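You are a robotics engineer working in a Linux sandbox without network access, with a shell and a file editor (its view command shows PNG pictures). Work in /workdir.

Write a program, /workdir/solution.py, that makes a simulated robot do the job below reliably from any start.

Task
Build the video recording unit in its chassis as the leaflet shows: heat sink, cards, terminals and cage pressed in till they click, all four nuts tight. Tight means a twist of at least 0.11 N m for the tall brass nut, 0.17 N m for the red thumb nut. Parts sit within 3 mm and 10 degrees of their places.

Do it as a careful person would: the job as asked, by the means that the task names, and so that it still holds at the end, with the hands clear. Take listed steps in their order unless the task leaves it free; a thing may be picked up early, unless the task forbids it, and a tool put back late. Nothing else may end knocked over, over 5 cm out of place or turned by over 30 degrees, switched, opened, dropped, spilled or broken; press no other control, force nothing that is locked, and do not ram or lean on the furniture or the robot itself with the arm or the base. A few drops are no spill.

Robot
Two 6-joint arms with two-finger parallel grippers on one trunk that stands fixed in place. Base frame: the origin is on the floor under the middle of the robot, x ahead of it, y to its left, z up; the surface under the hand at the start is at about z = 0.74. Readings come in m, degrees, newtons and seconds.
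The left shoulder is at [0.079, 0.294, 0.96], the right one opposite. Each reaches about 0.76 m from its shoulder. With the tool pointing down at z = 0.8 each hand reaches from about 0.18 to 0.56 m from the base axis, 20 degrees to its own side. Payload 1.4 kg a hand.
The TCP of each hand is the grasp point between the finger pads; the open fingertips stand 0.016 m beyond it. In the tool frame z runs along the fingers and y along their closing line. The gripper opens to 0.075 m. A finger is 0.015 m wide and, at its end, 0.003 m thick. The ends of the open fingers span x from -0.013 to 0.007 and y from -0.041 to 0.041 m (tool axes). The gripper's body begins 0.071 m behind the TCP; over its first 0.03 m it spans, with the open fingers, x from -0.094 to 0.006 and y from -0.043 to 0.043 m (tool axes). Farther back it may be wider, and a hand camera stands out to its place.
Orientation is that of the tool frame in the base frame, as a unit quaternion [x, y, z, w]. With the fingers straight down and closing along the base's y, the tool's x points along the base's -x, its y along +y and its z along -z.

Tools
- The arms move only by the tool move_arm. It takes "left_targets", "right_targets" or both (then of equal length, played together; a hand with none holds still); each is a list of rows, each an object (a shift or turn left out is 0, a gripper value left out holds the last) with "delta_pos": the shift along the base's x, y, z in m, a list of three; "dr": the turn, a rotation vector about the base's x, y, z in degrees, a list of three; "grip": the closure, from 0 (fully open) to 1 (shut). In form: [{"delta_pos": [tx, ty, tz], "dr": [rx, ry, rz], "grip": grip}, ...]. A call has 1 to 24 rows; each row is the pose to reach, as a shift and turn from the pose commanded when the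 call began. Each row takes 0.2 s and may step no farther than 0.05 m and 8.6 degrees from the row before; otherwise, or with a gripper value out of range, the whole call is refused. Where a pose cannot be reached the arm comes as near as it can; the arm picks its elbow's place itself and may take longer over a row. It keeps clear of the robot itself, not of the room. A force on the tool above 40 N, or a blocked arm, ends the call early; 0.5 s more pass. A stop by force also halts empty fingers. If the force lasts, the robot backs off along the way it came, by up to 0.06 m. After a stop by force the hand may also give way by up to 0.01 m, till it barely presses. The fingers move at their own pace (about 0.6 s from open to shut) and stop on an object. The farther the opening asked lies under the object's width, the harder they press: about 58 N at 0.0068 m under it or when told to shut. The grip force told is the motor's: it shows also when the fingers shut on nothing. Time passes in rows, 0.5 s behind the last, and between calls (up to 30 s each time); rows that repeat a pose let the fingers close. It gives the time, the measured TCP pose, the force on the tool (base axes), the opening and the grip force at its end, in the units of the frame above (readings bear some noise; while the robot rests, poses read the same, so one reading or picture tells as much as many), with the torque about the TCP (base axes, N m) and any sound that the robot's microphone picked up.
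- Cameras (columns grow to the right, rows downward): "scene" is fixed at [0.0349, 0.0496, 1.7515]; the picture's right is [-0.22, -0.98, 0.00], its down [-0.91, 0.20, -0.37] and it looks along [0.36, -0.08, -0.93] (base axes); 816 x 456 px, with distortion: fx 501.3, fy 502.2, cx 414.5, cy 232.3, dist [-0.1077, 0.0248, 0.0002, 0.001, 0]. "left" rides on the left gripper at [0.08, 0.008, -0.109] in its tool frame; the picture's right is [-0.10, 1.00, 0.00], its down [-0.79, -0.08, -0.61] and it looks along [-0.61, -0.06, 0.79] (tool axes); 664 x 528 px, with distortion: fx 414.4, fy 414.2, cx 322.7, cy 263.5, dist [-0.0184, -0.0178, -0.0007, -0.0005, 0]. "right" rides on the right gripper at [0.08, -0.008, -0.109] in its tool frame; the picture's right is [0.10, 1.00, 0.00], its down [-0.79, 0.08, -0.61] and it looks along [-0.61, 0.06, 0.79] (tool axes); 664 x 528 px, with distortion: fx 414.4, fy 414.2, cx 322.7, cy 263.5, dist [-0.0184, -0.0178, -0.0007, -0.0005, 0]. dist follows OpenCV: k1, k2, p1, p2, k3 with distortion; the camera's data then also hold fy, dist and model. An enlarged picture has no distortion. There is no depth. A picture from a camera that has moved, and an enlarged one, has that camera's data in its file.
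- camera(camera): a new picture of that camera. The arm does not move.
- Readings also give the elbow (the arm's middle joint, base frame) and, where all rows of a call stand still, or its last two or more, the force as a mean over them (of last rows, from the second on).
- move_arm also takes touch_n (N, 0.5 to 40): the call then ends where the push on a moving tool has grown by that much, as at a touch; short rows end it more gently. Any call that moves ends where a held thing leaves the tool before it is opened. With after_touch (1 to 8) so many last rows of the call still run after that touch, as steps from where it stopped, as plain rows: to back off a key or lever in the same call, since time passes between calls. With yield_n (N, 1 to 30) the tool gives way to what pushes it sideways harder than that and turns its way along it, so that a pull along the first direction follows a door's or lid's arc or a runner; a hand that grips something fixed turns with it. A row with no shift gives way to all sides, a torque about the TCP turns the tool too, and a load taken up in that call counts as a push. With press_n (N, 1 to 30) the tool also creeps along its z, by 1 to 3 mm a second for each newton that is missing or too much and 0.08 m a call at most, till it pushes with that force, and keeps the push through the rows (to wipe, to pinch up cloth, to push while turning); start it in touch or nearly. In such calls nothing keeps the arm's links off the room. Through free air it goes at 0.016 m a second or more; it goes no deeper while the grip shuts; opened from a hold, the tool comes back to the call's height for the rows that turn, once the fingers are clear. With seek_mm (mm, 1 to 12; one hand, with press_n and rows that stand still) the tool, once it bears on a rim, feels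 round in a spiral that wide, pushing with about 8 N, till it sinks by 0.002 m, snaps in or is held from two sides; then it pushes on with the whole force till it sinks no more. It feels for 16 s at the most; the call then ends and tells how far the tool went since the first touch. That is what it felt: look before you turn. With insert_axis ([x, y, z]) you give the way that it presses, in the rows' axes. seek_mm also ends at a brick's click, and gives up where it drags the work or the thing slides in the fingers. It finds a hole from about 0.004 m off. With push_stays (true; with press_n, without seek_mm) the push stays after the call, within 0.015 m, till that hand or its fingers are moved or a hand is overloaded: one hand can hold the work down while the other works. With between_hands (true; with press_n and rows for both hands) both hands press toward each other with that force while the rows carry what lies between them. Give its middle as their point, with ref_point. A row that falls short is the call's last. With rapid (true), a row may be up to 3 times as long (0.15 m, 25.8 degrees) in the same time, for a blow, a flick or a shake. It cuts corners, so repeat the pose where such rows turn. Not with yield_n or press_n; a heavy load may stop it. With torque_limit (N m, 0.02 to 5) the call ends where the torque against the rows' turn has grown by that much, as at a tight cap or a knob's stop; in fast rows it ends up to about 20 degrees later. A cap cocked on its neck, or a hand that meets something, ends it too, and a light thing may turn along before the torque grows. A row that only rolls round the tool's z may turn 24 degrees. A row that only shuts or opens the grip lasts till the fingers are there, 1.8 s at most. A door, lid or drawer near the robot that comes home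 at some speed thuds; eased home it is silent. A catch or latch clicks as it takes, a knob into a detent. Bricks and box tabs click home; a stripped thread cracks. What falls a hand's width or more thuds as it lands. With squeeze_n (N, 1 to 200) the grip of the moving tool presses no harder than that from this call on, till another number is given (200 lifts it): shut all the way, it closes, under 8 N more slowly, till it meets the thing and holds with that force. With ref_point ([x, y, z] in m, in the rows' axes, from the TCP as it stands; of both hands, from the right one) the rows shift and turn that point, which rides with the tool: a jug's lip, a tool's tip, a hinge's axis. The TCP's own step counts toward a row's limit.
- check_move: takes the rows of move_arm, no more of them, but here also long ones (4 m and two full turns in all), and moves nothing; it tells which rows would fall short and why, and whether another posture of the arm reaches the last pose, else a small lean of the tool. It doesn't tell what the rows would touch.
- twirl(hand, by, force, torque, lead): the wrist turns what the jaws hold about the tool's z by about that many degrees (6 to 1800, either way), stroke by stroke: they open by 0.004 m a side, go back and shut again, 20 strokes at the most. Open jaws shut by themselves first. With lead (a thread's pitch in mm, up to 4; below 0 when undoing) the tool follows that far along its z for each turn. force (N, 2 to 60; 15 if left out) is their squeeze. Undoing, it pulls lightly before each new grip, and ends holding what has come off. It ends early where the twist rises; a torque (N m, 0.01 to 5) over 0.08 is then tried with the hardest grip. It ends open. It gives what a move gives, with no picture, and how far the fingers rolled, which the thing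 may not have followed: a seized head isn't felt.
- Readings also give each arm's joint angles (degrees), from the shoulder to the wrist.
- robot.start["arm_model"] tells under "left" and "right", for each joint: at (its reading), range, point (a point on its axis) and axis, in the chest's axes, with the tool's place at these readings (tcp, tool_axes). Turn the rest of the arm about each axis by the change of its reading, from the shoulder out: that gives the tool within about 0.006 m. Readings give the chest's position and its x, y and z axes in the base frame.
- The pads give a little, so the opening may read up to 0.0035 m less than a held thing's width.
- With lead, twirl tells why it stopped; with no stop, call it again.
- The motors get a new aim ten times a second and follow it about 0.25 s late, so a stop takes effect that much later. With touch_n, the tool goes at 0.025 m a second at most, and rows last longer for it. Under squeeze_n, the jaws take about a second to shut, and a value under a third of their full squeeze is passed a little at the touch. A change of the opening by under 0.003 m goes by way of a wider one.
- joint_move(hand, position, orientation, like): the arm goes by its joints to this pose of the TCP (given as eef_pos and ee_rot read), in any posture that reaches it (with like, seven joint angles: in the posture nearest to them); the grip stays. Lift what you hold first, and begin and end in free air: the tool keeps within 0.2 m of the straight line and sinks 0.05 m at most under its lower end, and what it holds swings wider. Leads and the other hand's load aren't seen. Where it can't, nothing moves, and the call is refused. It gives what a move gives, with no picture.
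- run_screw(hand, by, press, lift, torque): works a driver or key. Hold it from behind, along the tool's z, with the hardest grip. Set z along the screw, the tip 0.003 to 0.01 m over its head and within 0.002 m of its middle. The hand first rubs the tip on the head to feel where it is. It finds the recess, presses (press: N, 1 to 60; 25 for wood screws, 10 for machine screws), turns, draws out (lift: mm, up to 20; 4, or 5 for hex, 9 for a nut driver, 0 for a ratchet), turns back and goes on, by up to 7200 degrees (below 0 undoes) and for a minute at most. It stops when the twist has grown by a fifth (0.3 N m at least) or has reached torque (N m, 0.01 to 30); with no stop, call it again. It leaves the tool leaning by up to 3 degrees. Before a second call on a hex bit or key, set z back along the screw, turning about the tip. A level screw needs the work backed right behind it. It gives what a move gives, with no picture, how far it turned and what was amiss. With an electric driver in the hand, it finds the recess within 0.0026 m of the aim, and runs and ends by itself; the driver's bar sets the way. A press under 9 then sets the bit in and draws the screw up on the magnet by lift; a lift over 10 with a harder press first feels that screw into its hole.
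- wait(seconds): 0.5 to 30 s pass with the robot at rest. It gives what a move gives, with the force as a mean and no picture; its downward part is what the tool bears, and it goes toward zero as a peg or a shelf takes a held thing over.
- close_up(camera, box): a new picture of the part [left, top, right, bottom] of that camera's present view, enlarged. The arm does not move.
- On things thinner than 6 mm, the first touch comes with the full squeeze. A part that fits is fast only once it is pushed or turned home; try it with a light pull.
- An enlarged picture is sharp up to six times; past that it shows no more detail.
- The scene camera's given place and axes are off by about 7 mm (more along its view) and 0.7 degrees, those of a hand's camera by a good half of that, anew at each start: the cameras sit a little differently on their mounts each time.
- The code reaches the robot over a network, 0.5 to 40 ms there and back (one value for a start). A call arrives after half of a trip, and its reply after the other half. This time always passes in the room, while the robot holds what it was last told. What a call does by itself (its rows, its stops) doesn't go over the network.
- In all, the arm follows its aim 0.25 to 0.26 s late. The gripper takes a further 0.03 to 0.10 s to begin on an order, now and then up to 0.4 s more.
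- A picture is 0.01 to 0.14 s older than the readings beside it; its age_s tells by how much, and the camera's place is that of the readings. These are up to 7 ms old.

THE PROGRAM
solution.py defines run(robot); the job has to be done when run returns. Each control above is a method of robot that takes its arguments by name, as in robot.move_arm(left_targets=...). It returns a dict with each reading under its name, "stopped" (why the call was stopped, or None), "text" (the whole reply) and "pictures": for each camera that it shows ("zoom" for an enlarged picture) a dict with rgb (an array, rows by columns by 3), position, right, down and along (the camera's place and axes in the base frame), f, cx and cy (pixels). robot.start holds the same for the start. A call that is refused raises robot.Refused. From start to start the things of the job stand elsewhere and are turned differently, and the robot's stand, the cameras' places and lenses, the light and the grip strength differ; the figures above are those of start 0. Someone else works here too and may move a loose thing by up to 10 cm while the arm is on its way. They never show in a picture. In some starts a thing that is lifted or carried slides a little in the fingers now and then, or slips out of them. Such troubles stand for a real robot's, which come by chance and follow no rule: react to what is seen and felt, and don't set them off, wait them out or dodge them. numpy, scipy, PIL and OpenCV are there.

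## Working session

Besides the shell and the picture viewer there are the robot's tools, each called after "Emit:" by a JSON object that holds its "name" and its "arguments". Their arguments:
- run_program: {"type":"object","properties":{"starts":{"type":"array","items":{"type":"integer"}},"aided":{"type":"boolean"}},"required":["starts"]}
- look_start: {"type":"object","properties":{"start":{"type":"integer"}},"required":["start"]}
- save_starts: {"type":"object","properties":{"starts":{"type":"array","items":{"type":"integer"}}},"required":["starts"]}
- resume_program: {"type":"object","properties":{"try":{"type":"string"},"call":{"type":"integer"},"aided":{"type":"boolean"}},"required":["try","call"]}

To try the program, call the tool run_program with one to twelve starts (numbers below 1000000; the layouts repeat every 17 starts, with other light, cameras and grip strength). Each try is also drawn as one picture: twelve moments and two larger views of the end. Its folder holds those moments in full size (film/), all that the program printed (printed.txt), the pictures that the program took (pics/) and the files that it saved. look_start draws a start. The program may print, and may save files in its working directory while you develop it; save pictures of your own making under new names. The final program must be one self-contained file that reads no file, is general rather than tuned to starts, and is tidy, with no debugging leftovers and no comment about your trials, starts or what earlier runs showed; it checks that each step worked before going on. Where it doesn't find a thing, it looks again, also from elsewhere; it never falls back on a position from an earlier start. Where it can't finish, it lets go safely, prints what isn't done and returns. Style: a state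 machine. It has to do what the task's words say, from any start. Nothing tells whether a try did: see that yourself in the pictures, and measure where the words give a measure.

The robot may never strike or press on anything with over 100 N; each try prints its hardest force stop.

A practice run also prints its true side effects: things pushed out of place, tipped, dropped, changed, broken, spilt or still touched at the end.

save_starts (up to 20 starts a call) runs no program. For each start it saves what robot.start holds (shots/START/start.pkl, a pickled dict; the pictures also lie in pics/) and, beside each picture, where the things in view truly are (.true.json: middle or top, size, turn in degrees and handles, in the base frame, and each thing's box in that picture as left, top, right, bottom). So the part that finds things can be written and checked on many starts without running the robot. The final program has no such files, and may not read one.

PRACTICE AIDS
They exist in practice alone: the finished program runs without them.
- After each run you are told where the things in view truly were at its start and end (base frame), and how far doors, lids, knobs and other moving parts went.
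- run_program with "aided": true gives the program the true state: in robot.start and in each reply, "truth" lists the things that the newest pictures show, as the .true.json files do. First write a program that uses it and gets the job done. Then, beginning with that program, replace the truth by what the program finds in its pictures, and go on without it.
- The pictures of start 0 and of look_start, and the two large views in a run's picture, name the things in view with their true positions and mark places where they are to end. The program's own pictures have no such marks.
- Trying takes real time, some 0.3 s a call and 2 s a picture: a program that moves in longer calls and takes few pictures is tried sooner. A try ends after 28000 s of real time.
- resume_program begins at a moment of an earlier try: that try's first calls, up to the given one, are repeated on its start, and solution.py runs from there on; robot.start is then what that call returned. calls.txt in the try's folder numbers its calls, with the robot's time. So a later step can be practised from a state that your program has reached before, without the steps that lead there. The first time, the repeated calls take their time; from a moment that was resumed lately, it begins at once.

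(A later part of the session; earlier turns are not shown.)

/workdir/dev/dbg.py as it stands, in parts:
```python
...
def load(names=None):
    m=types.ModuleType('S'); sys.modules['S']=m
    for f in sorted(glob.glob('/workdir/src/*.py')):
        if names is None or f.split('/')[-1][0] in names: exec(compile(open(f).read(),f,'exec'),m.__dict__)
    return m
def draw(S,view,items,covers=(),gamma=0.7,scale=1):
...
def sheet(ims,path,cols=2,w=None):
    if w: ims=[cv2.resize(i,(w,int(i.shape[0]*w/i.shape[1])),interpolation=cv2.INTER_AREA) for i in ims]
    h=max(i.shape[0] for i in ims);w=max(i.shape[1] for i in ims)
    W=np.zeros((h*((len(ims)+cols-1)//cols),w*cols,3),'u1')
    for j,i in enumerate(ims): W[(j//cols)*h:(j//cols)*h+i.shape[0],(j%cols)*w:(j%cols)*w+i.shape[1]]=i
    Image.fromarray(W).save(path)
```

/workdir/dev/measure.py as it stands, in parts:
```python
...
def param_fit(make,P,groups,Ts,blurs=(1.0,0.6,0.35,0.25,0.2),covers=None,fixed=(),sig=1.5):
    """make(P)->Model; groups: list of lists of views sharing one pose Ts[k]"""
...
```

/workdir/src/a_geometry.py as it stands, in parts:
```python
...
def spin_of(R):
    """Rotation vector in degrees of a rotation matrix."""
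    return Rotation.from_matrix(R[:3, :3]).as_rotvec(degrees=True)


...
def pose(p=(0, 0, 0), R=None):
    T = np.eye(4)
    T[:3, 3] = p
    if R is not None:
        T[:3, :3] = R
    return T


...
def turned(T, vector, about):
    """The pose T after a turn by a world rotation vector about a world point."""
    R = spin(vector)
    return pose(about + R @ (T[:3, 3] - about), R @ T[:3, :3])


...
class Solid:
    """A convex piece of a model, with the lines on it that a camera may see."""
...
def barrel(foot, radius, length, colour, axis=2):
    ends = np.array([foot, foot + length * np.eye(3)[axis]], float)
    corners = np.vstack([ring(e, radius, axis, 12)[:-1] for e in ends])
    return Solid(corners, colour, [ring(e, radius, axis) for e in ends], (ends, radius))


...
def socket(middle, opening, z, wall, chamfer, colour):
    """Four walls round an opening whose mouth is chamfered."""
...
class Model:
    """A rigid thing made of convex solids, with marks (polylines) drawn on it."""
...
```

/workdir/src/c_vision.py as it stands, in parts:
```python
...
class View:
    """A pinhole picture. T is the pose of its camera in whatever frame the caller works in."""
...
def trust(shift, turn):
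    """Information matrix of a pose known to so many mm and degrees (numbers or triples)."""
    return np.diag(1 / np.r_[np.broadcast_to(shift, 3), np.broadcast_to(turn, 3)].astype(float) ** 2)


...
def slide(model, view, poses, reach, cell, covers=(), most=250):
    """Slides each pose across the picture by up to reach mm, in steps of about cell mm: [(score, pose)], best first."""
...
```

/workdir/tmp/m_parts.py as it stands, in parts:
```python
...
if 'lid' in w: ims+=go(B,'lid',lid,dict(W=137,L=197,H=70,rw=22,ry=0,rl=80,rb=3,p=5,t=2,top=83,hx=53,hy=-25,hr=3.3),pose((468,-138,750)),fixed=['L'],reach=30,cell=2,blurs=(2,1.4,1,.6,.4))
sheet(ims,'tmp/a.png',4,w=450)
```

View /workdir/tmp/a.png

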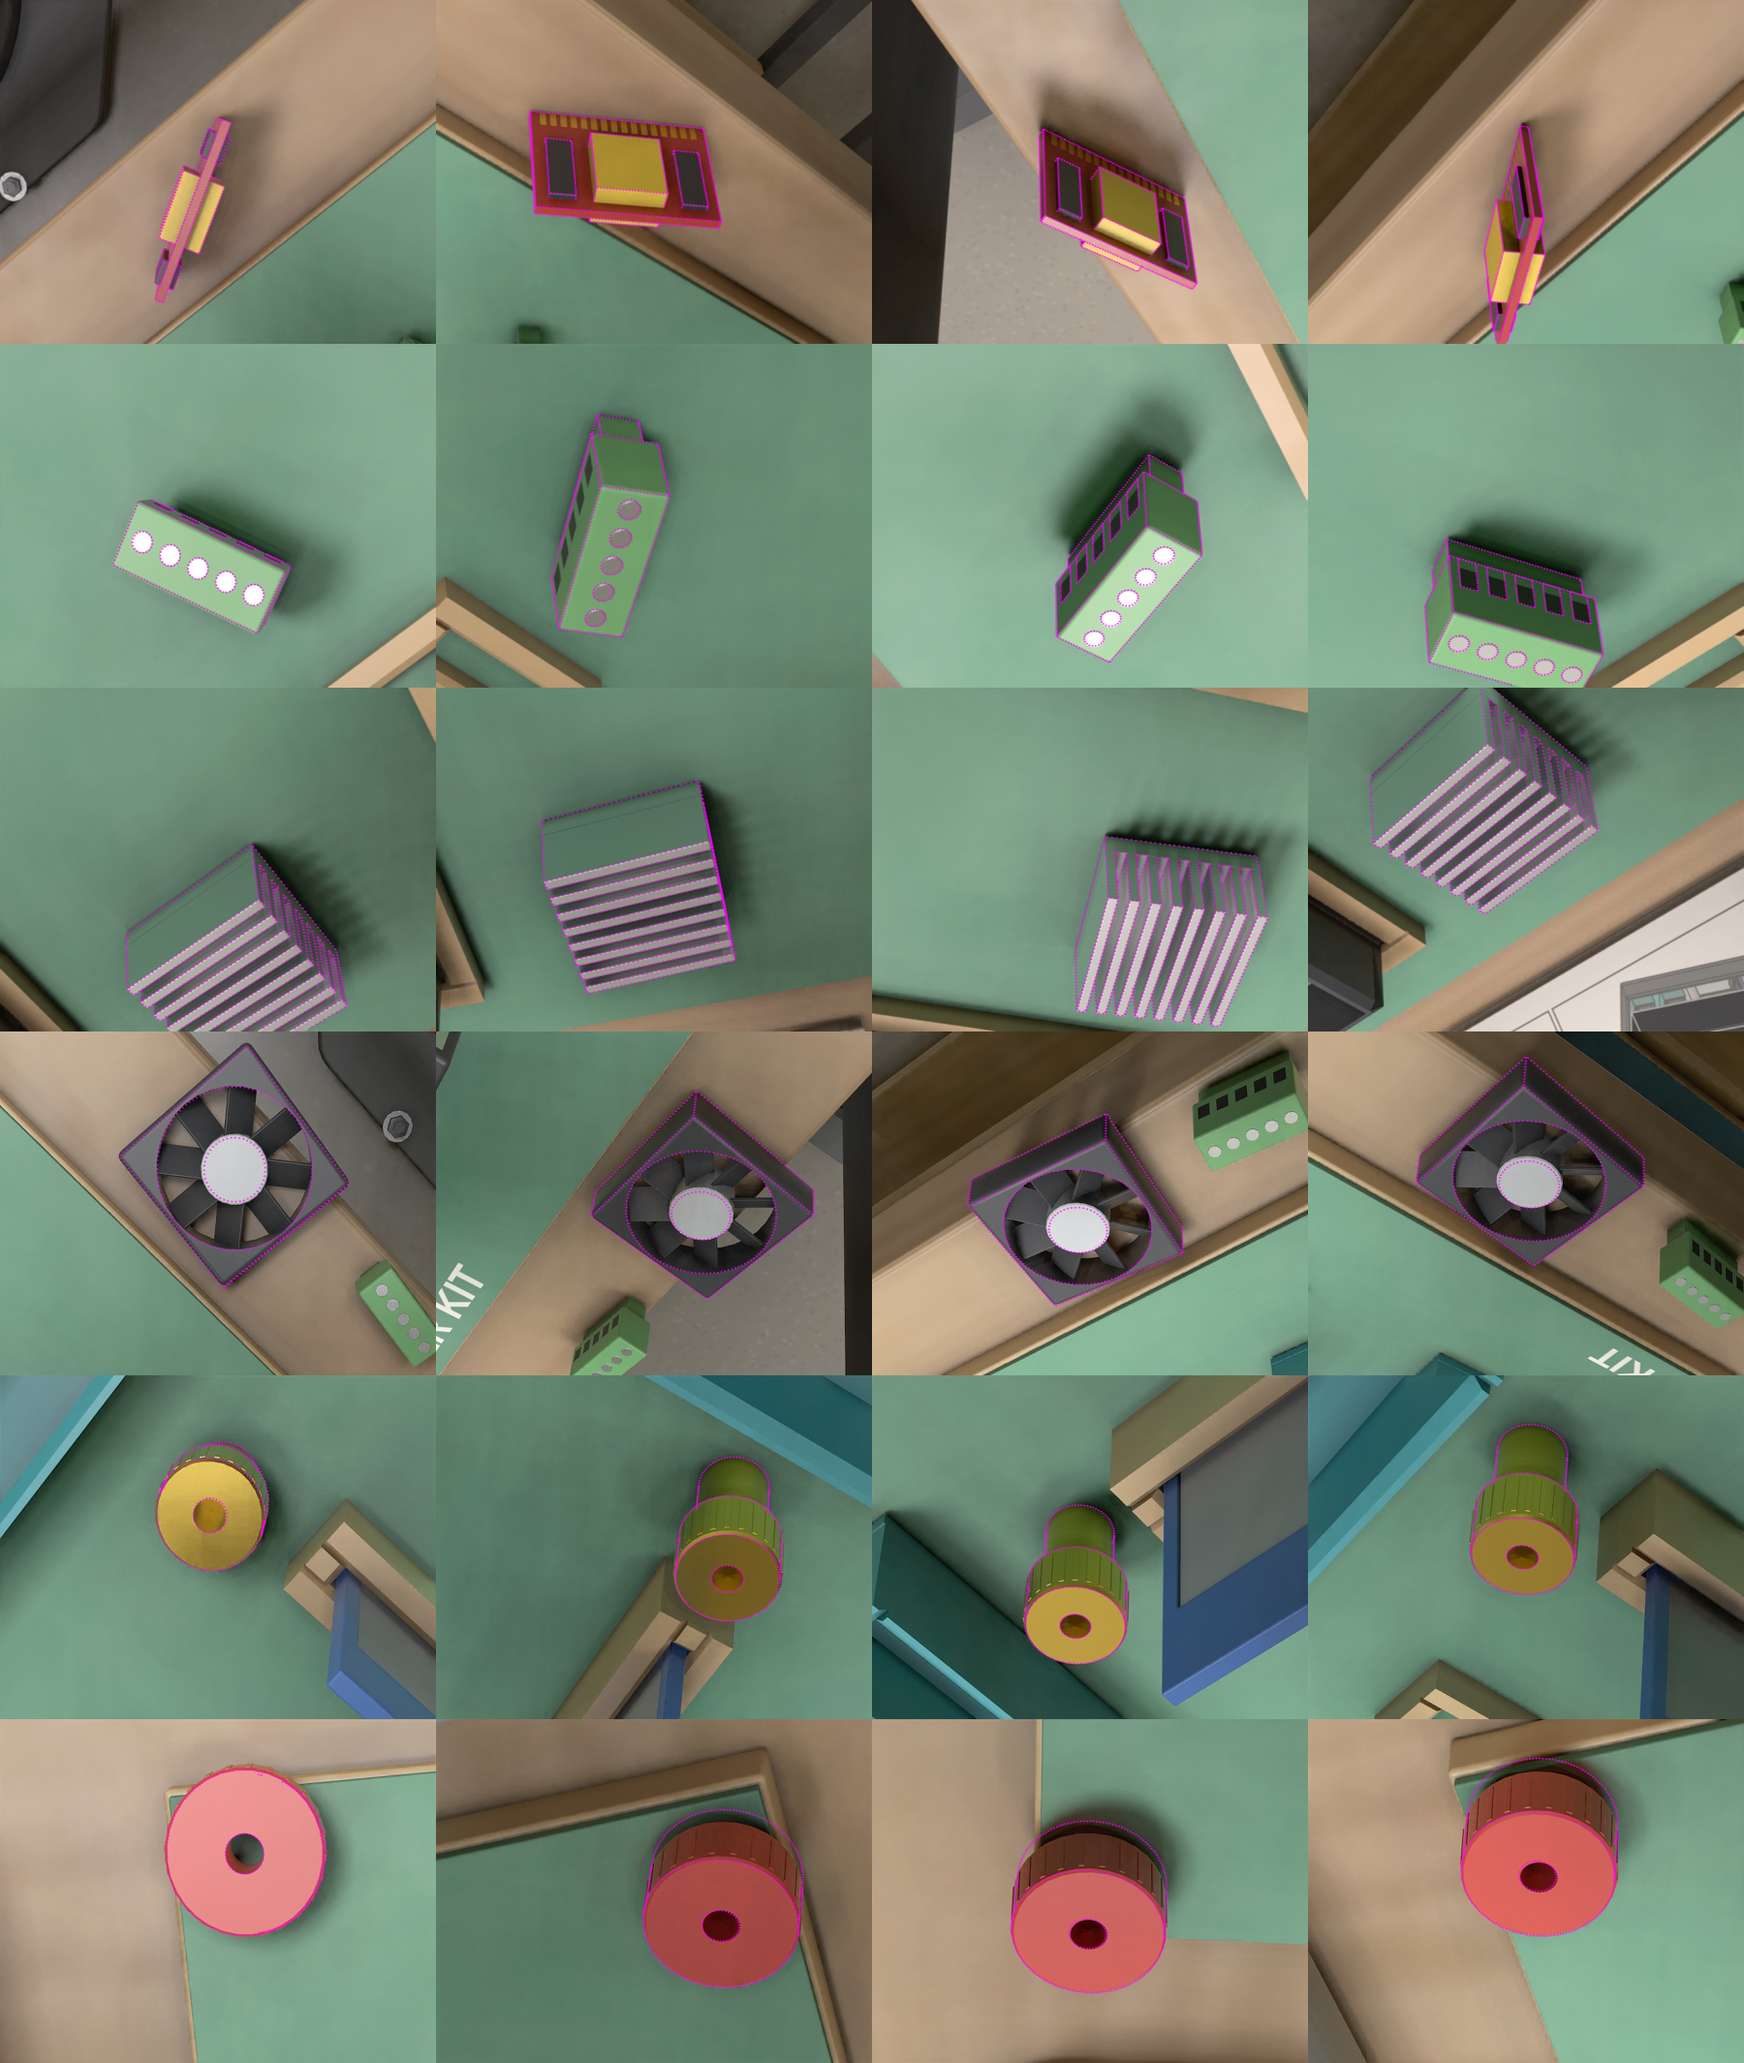

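```bash
cd /workdir; export OMP_NUM_THREADS=1 OPENBLAS_NUM_THREADS=1; sed -i "s/sheet(ims,'tmp\/a.png',4,w=450)/sheet([x for i,x in enumerate(ims) if i%4 in (1,3)],'tmp\/a.png',4,w=400)/" tmp/m_parts.py; time python3 tmp/m_parts.py cage mem filter coin disk lid
```

```text
0.82 0.70 0.68 0.74 W=53.39, b=2.33, fl=43.79, ft=3.74, fh=39.73, y=16.05, ol=102.09, ow=16.58, h=21.92, w=2.77, ch=2.75
0.76 0.75 0.81 0.73 t=2.08, H=27.99?, ct=4.40, p=12.71, cl=9.86, c0=9.84, c1=24.78?, ow=4.79, ol=57.84, h=10.01, w=3.83, ch=-0.02
0.76 0.71 0.70 0.73 t=2.91, H=57.00?, ow=3.70, ol=41.80, h=14.17, w=5.08, ch=1.72, ml=34.45, m1=42.10?
0.78 0.67 0.76 0.69 t=3.08, ow=6.00, ol=23.34, h=10.13, w=3.90, ch=-0.04
0.59 0.62 0.51 0.43 ow=20.06, ol=106.90, h=8.19, w=0.10, ch=0.11, ml=78.61, m0=8.79, m1=61.58
0.44 0.53 0.36 0.42 W=137.33, H=66.24?, rw=20.44?, ry=1.15, rl=85.07?, rb=2.50?, p=4.15, t=2.16?, top=83.02?, hx=53.07?, hy=-24.75?, hr=2.99
real	0m21.258s
user	0m13.087s
sys	0m7.659s
```

View /workdir/tmp/a.png

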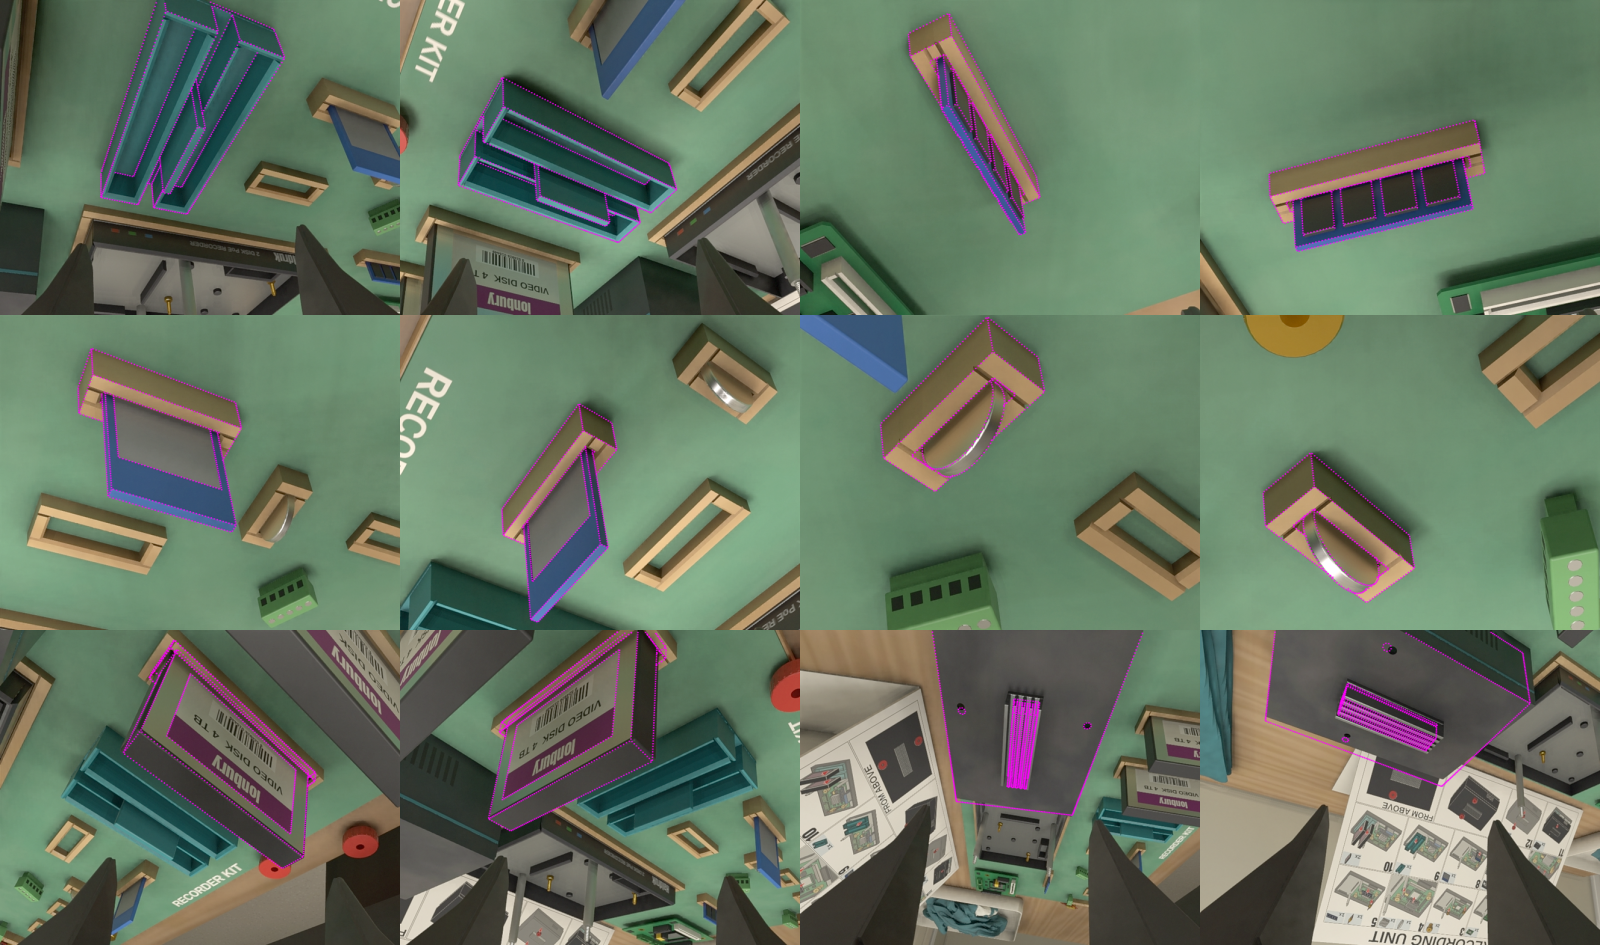

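```bash
cd /workdir; export OMP_NUM_THREADS=1 OPENBLAS_NUM_THREADS=1; cat > tmp/m_ch.py <<'EOF'
import sys; sys.path.insert(0,'dev')
from measure import *
c=span
A=[l for l in pickle.load(open('runs/006_start3/log.pkl','rb')) if l['name']=='ch']
B=[l for l in pickle.load(open('runs/004_start3/log.pkl','rb')) if l['name']=='chassis']
def fingers(w):
    s=[]
    for g in (-1,1):
        s.append(Solid([(x,g*(w/2+y),z) for x,z,t in ((6,16,2),(-6,16,2),(6,-12,6),(-32,-12,6),(6,-49,24),(-94,-47,24),(6,-85,24),(-94,-85,24)) for y in (0,t)],'k'))
    return Model(s+[box((-94,6),(-43,43),(-85,-62),'k')],halo=4)
F=fingers(75)
P=dict(W=130,L=190,H=20,w=2.5,f=2.5,nW=145,nL=205,nH=5,nw=6,s1x=30,s1y=-5,s2x=-24,s2y=75,sr=2,sH=18.5,br=4,bH=6,px=53,py=-25,pr=4,pH=79,tr=2.5,tH=91,
 ax=50,ay=80,bx=49,by=41,cx=6.5,cy=35.5,dx=-30,dy=-9,ex=-30,ey=29,kr=3.5,
 gy=-61,gw=55,gl=109,gt=3,gH=11,g1=60,g2=40,fx=-47.5,fy=40,fl=41,fw=11,fH=14.5,fwall=2.8,fch=1.3,qx=-57.5,qw=4,qH=14.5)
def make(P):
    f=P['f']
    s=[box(c(0,P['W']),c(0,P['L']),(0,f),'s')]+socket((0,0),(P['W']-2*P['w'],P['L']-2*P['w']),(0,P['H']),P['w'],0.001,'k')
    s+=socket((0,0),(P['nW']-2*P['nw'],P['nL']-2*P['nw']),(0,P['nH']),P['nw'],0.001,'w')
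    for k in '12':
        s+=[barrel(np.array([P['s'+k+'x'],P['s'+k+'y'],f]),P['br'],P['bH']-f,'b'),barrel(np.array([P['s'+k+'x'],P['s'+k+'y'],P['bH']]),P['sr'],P['sH']-P['bH'],'b')]
    for g in (-1,1):
        s+=[barrel(np.array([g*P['px'],P['py'],f]),P['pr'],P['pH']-f,'p'),barrel(np.array([g*P['px'],P['py'],P['pH']]),P['tr'],P['tH']-P['pH'],'p')]
        s+=[box(c(0,P['g1']),c(P['gy']+g*(P['gw']+P['gt'])/2,P['gt']),(f,P['gH']),'k'),box(c(g*(P['gl']+P['gt'])/2,P['gt']),c(P['gy'],P['g2']),(f,P['gH']),'k')]
    for k in 'abcde': s.append(barrel(np.array([P[k+'x'],P[k+'y'],f]),P['kr'],P['bH']-f,'k'))
    s+=socket((P['fx'],P['fy']),(P['fw'],P['fl']),(f,P['fH']),P['fwall'],P['fch'],'k')
    s+=socket((P['qx'],P['fy']),(P['qw'],P['fl']),(f,P['qH']),P['fwall'],P['fch'],'k')
    return Model(s,[],2)
if __name__=='__main__':
    m=make(P);G=[];Ts=[];C=[]
    for l in A+B:
        vs=[View(p) for p in [l['full']]+(l['zooms'] if 'zooms' in l else [l['zoom']])]
        r=l['read'];cov=[(F,pose(1000*np.array(r['left_eef_pos']),Rotation.from_quat(r['left_ee_rot']).as_matrix()))]
        T0=pose((460,90,750));e=vs[0].T
        hs=[turned(T0,e[:3,2]*a,e[:3,3]) for a in (-4,-2,0,2,4)]
        f=max([fit(m,vs[:1],T,trust(10,4),blurs=(4,2.5,1.5,1,.6),covers=cov) for s,T in slide(m,vs[0],hs,35,3,cov)[:3]],key=lambda f:f.score)
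        print('%.2f'%f.score,f.T[:3,3],spin_of(f.T))
        G.append(vs[1:]);Ts.append(f.T);C.append(cov)
    P,Ts=param_fit(make,P,G,Ts,blurs=(1.0,.7,.5,.35,.25),covers=C,fixed=['L'])
    pickle.dump((P,Ts),open('tmp/ch.pkl','wb'))
    m=make(P)
    sheet([draw(S,G[k][j],[(m,Ts[k])],C[k],gamma=.55) for k,j in ((0,0),(1,0),(2,2),(0,2))],'tmp/a.png')
EOF
time python3 tmp/m_ch.py
```

```text
0.72 [464.91  73.5  759.68] [-2.8  -1.65  1.69]
0.66 [464.42  75.16 764.58] [-2.94 -0.5   1.65]
0.74 [473.69  76.18 763.83] [-3.72  0.78  1.61]
0.60 [461.7   78.2  777.62] [-2.12 -2.16  0.69]
0.67 [461.9   70.14 757.39] [-4.15 -0.43  1.32]
0.62 [455.32  72.79 757.09] [-4.26  0.74  1.76]
0.68 [463.28  74.86 762.76] [-2.9 -0.6  1.8]
0.66 [462.26  70.44 763.6 ] [-3.55 -2.37  1.  ]
W=130.89, H=24.16, w=1.26, f=5.78, nW=146.88, nL=209.09, nH=5.54, nw=6.58, s1x=30.30, s1y=-4.40, s2x=-24.21, s2y=76.35, sr=1.89, sH=20.54, br=3.87, bH=9.28, px=53.40, py=-23.81, pr=4.38, pH=82.49, tr=2.48, tH=93.77, ax=50.41, ay=80.33, bx=48.48, by=42.04, cx=6.05, cy=36.03, dx=-30.27, dy=-8.44, ex=-30.25, ey=29.97, kr=3.84, gy=-59.64, gw=55.77, gl=109.92, gt=2.44, gH=14.88, g1=60.52, g2=40.51, fx=-48.34, fy=41.21, fl=41.55, fw=12.20, fH=19.71, fwall=2.19, fch=1.10, qx=-58.47, qw=4.09, qH=19.32
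real	1m19.295s
user	0m42.590s
sys	0m34.445s
```

View /workdir/tmp/a.png

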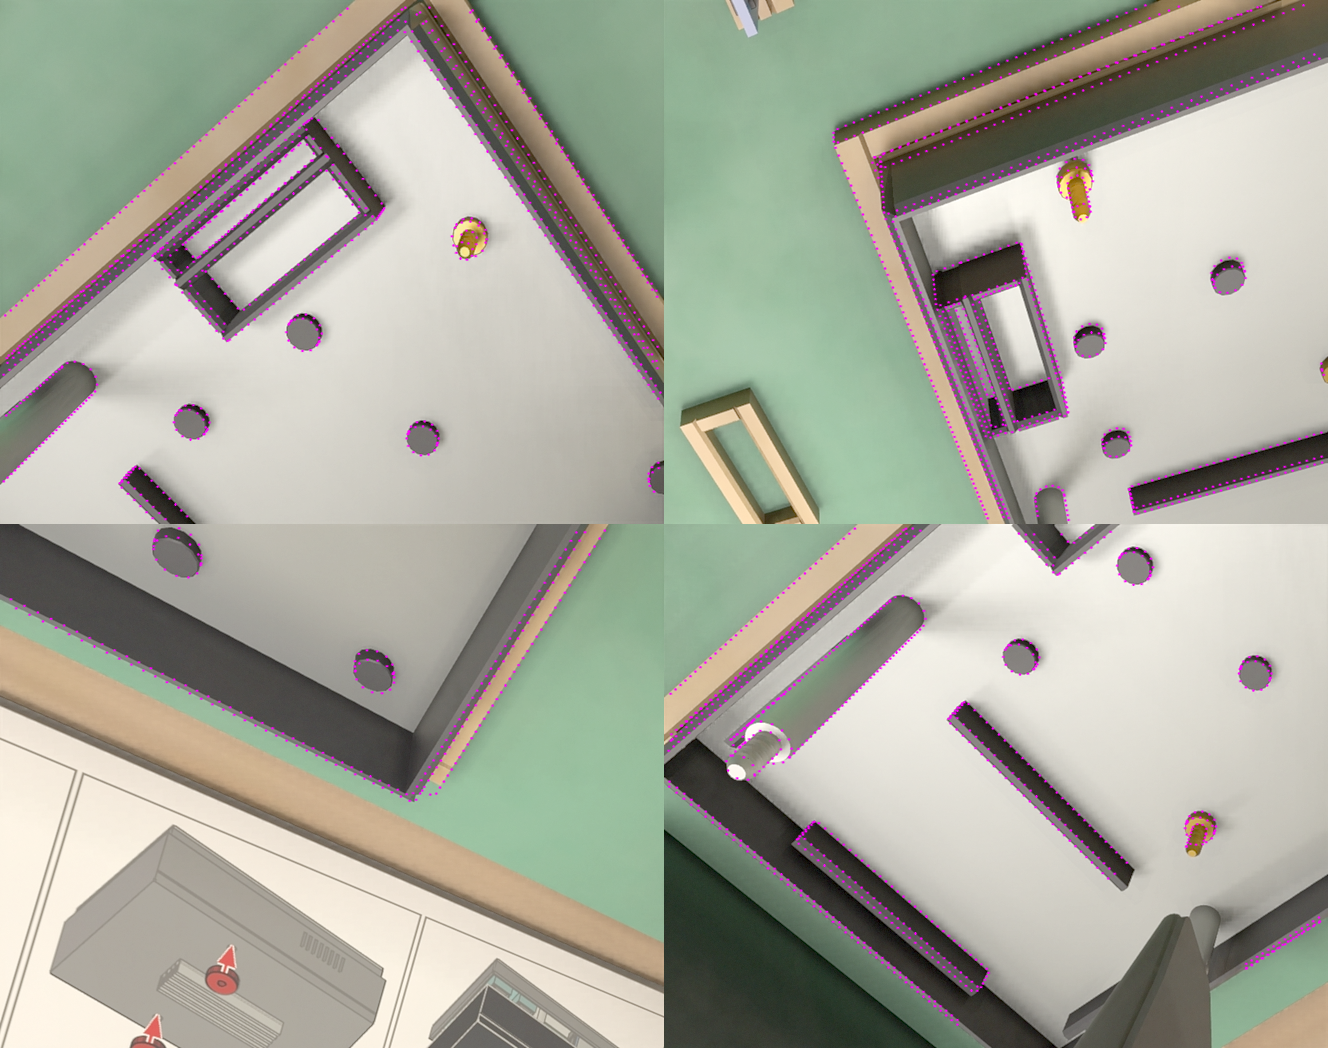

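```bash
cd /workdir; ls; ls src dev tmp runs; wc -l src/* dev/*
```

```text
dev
pics
runs
shots
solution.py
src
start0
tmp
dev:
__pycache__
dbg.py
k0.py
measure.py

runs:
002_start0
003_start0
004_start0
004_start3
005_start8
005_start9
006_start3
006_start8

src:
a_geometry.py
c_vision.py

tmp:
a.png
b.png
boardT.pkl
c.png
ch.pkl
chassisT.pkl
kin0.py
m_board.py
m_ch.py
m_parts.py
rect.py
sheet.py
sheet0.png
sheet1.png
sheet2.png
t1.py
tab.py
    235 src/a_geometry.py
    193 src/c_vision.py
      0 dev/__pycache__
     24 dev/dbg.py
     46 dev/k0.py
     40 dev/measure.py
    538 totalwc: dev/__pycache__: Is a directory
```

```bash
cd /workdir; cat src/a_geometry.py
```

```text
"""Builds the video recording unit with two soft arms and their hand cameras.

Lengths are in millimetres and angles in degrees. The world frame has its origin on the mat under the middle of
the chassis. Every part is modelled as it sits in the finished unit, with its origin in the middle of its foot.
"""
import itertools

import cv2
import numpy as np
from scipy.spatial import ConvexHull
from scipy.spatial.transform import Rotation

cv2.setNumThreads(1)

# ---------------------------------------------------------------------------------------------------- geometry

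X, Y, Z = np.eye(3)


def unit(v):
    return np.asarray(v, float) / max(np.linalg.norm(v), 1e-12)


def spin(vector):
    """Rotation matrix of a rotation vector in degrees."""
    return cv2.Rodrigues(np.radians(np.asarray(vector, float)))[0]


def spin_of(R):
    """Rotation vector in degrees of a rotation matrix."""
    return Rotation.from_matrix(R[:3, :3]).as_rotvec(degrees=True)


def angle(a, b):
    return float(np.degrees(np.arccos(np.clip(unit(a) @ unit(b), -1, 1))))


def pose(p=(0, 0, 0), R=None):
    T = np.eye(4)
    T[:3, 3] = p
    if R is not None:
        T[:3, :3] = R
    return T


def inv(T):
    return pose(-T[:3, :3].T @ T[:3, 3], T[:3, :3].T)


def apply(T, points):
    return np.asarray(points) @ T[:3, :3].T + T[:3, 3]


def shifted(T, d):
    return pose(T[:3, 3] + d, T[:3, :3])


def turned(T, vector, about):
    """The pose T after a turn by a world rotation vector about a world point."""
    R = spin(vector)
    return pose(about + R @ (T[:3, 3] - about), R @ T[:3, :3])


def blend(A, B, s, point=(0, 0, 0)):
    """The pose a share s of the way from A to B, with the given point of the body moving straight."""
    R = spin(s * spin_of(B[:3, :3] @ A[:3, :3].T)) @ A[:3, :3]
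    return pose((1 - s) * apply(A, point) + s * apply(B, point) - R @ point, R)


def gap(A, B, point=(0, 0, 0)):
    """Distance of a body point and angle between two poses."""
    return (float(np.linalg.norm(apply(A, point) - apply(B, point))),
            float(np.linalg.norm(spin_of(A[:3, :3] @ B[:3, :3].T))))


def swing(a, b):
    """The smallest rotation vector that turns direction a into direction b."""
    axis = np.cross(a, b)
    if np.linalg.norm(axis) < 1e-9:
        axis = np.cross(a, X if abs(unit(a)[0]) < 0.9 else Y)
    return unit(axis) * angle(a, b)


class Solid:
    """A convex piece of a model, with the lines on it that a camera may see."""

    def __init__(self, corners, colour, lines=(), barrel=None):
        self.corners = np.array(corners, float)
        self.colour = colour
        self.lines = [np.array(line, float) for line in lines]
        self.barrel = barrel
        planes = ConvexHull(self.corners).equations
        self.planes = planes[np.sort(np.unique(planes.round(5) + 0.0, axis=0, return_index=True)[1])]

    def depth(self, points):
        """Signed distance of points from the solid, negative inside."""
        return (points @ self.planes[:, :3].T + self.planes[:, 3]).max(-1)

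    def ridges(self):
        """The straight edges of the hull."""
        on = np.abs(self.corners @ self.planes[:, :3].T + self.planes[:, 3]) < 1e-3
        return [self.corners[[i, j]] for i, j in itertools.combinations(range(len(on)), 2)
                if (on[i] & on[j]).sum() >= 2]


def box(x, y, z, colour, drawn=True):
    corners = np.array(list(itertools.product(x, y, z)), float)
    lines = [corners[[i, i + bit]] for i in range(8) for bit in (1, 2, 4) if not i & bit]
    return Solid(corners, colour, lines if drawn else ())


def span(middle, length):
    return middle - length / 2, middle + length / 2


def ring(centre, radius, axis=2, count=32):
    a = np.linspace(0, 2 * np.pi, count + 1)
    return np.asarray(centre) + radius * np.roll(np.c_[0 * a, np.cos(a), np.sin(a)], axis, 1)


def barrel(foot, radius, length, colour, axis=2):
    ends = np.array([foot, foot + length * np.eye(3)[axis]], float)
    corners = np.vstack([ring(e, radius, axis, 12)[:-1] for e in ends])
    return Solid(corners, colour, [ring(e, radius, axis) for e in ends], (ends, radius))


def patch(x, y, z):
    """The outline of an upright or level rectangle; one of the three ranges is a single number."""
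    corners = np.array(list(itertools.product(*map(np.atleast_1d, (x, y, z)))), float)
    return corners[[0, 1, 3, 2, 0]]


def socket(middle, opening, z, wall, chamfer, colour):
    """Four walls round an opening whose mouth is chamfered."""
    section = [(0, z[0]), (wall, z[0]), (wall, z[1]), (chamfer, z[1]), (0, z[1] - chamfer)]
    solids = []
    for axis, sign in itertools.product((0, 1), (-1, 1)):
        def rail(out, height, extra):
            ends = np.tile([*middle, height], (2, 1)).astype(float)
            ends[:, axis] += sign * (opening[axis] / 2 + out)
            ends[:, 1 - axis] += span(0, opening[1 - axis] + 2 * extra)
            return ends

        lines = [rail(out, height, out) for out, height in section]
        lines += [np.array([lines[1][axis ^ (sign > 0)], lines[2][axis ^ (sign > 0)]])]
        solids.append(Solid(np.vstack([rail(*s, wall) for s in section]), colour, lines))
    return solids


def along(lines, step):
    """Evenly spaced points on polylines, with their tangents."""
    points, tangents = [np.zeros((0, 3))], [np.zeros((0, 3))]
    for line in lines:
        d = np.diff(line, axis=0)
        length = np.linalg.norm(d, axis=1)
        run = np.r_[0, np.cumsum(length)]
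        count = max(int(round(run[-1] / step)), 1 if len(line) == 2 else 8)
        s = (np.arange(count) + 0.5) / count * run[-1]
        k = np.searchsorted(run, s) - 1
        tangents.append(d[k] / length[k, None])
        points.append(line[k] + tangents[-1] * (s - run[k])[:, None])
    return np.vstack(points), np.vstack(tangents)


class Model:
    """A rigid thing made of convex solids, with marks (polylines) drawn on it."""

    def __init__(self, solids, marks=(), step=1.5, halo=0.8):
        self.solids, self.step, self.halo = solids, step, halo
        self.planes = np.vstack([s.planes for s in solids]).astype(np.float32)
        self.first = np.cumsum([0] + [len(s.planes) for s in solids])[:-1]
        self.corners = np.vstack([s.corners for s in solids])
        self.low, self.high = self.corners.min(0), self.corners.max(0)
        self.middle = (self.low + self.high) / 2
        self.radius = float(np.linalg.norm(self.corners - self.middle, axis=1).max())
        self.skin = np.vstack([self.corners, along([r for s in solids for r in s.ridges()], 4.0)[0]])
        self.marks = marks
        self._edges = None

    def depths(self, points):
        points = np.asarray(points, np.float32)
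        return np.maximum.reduceat(points @ self.planes[:, :3].T + self.planes[:, 3], self.first, axis=1)

    def depth(self, points):
        return self.depths(points).min(1)

    def edges(self):
        """Points and tangents on the creases, colour borders and marks."""
        if self._edges is None:
            p, t = along([line for s in self.solids for line in s.lines], self.step)
            u = np.cross(t, np.where(np.abs(t[:, 2:]) > 0.9, X, Z))
            u /= np.linalg.norm(u, axis=1, keepdims=True)
            v = np.cross(t, u)
            colours = np.unique([s.colour for s in self.solids], return_inverse=True)[1]
            around = []
            for a, b in ((1, 1), (1, -1), (-1, -1), (-1, 1)):
                d = self.depths(p + 0.45 * (a * u + b * v))
                around.append(np.where(d.min(1) < 0, colours[d.argmin(1)], -1))
            around = np.array(around)
            flush = ((around == np.roll(around, 1, 0)).sum(0) == 2) & ((around < 0).sum(0) == 2)
            keep = (around < 0).any(0) & ~flush
            keep &= self._first_of_its_place(p)
            mp, mt = along(self.marks, self.step)
            self._edges = np.vstack([p[keep], mp]), np.vstack([t[keep], mt])
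        return self._edges

    @staticmethod
    def _first_of_its_place(points):
        keep = np.zeros(len(points), bool)
        keep[np.unique(points.round(1) + 0.0, axis=0, return_index=True)[1]] = True
        return keep

    def outline(self, eye):
        """The edges, with the flanks of round solids as seen from the eye (model frame)."""
        lines = []
        for s in self.solids:
            if s.barrel:
                ends, radius = s.barrel
                side = radius * unit(np.cross(ends[1] - ends[0], eye - ends[0]))
                lines += [ends + side, ends - side]
        p, t = along(lines, self.step)
        return np.vstack([self.edges()[0], p]), np.vstack([self.edges()[1], t])

    def entry(self, eye, points, grow=0.0):
        """For each ray from the eye to a point and each solid: the share of the way at which it enters (or inf)."""
        start = (self.planes[:, :3] @ eye + self.planes[:, 3] - grow).astype(np.float32)
        rate = np.asarray(points - eye, np.float32) @ self.planes[:, :3].T
        with np.errstate(divide="ignore", invalid="ignore"):
            cross = -start / rate
        enter = np.maximum.reduceat(np.where(rate < 0, cross, 0), self.first, axis=1)
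        leave = np.minimum.reduceat(np.where(rate >= 0, cross, np.inf), self.first, axis=1)
        return np.where(enter < leave, enter, np.inf)

    def hides(self, eye, points, grow=-0.12):
        return self.entry(eye, points, grow).min(1) < 1
```

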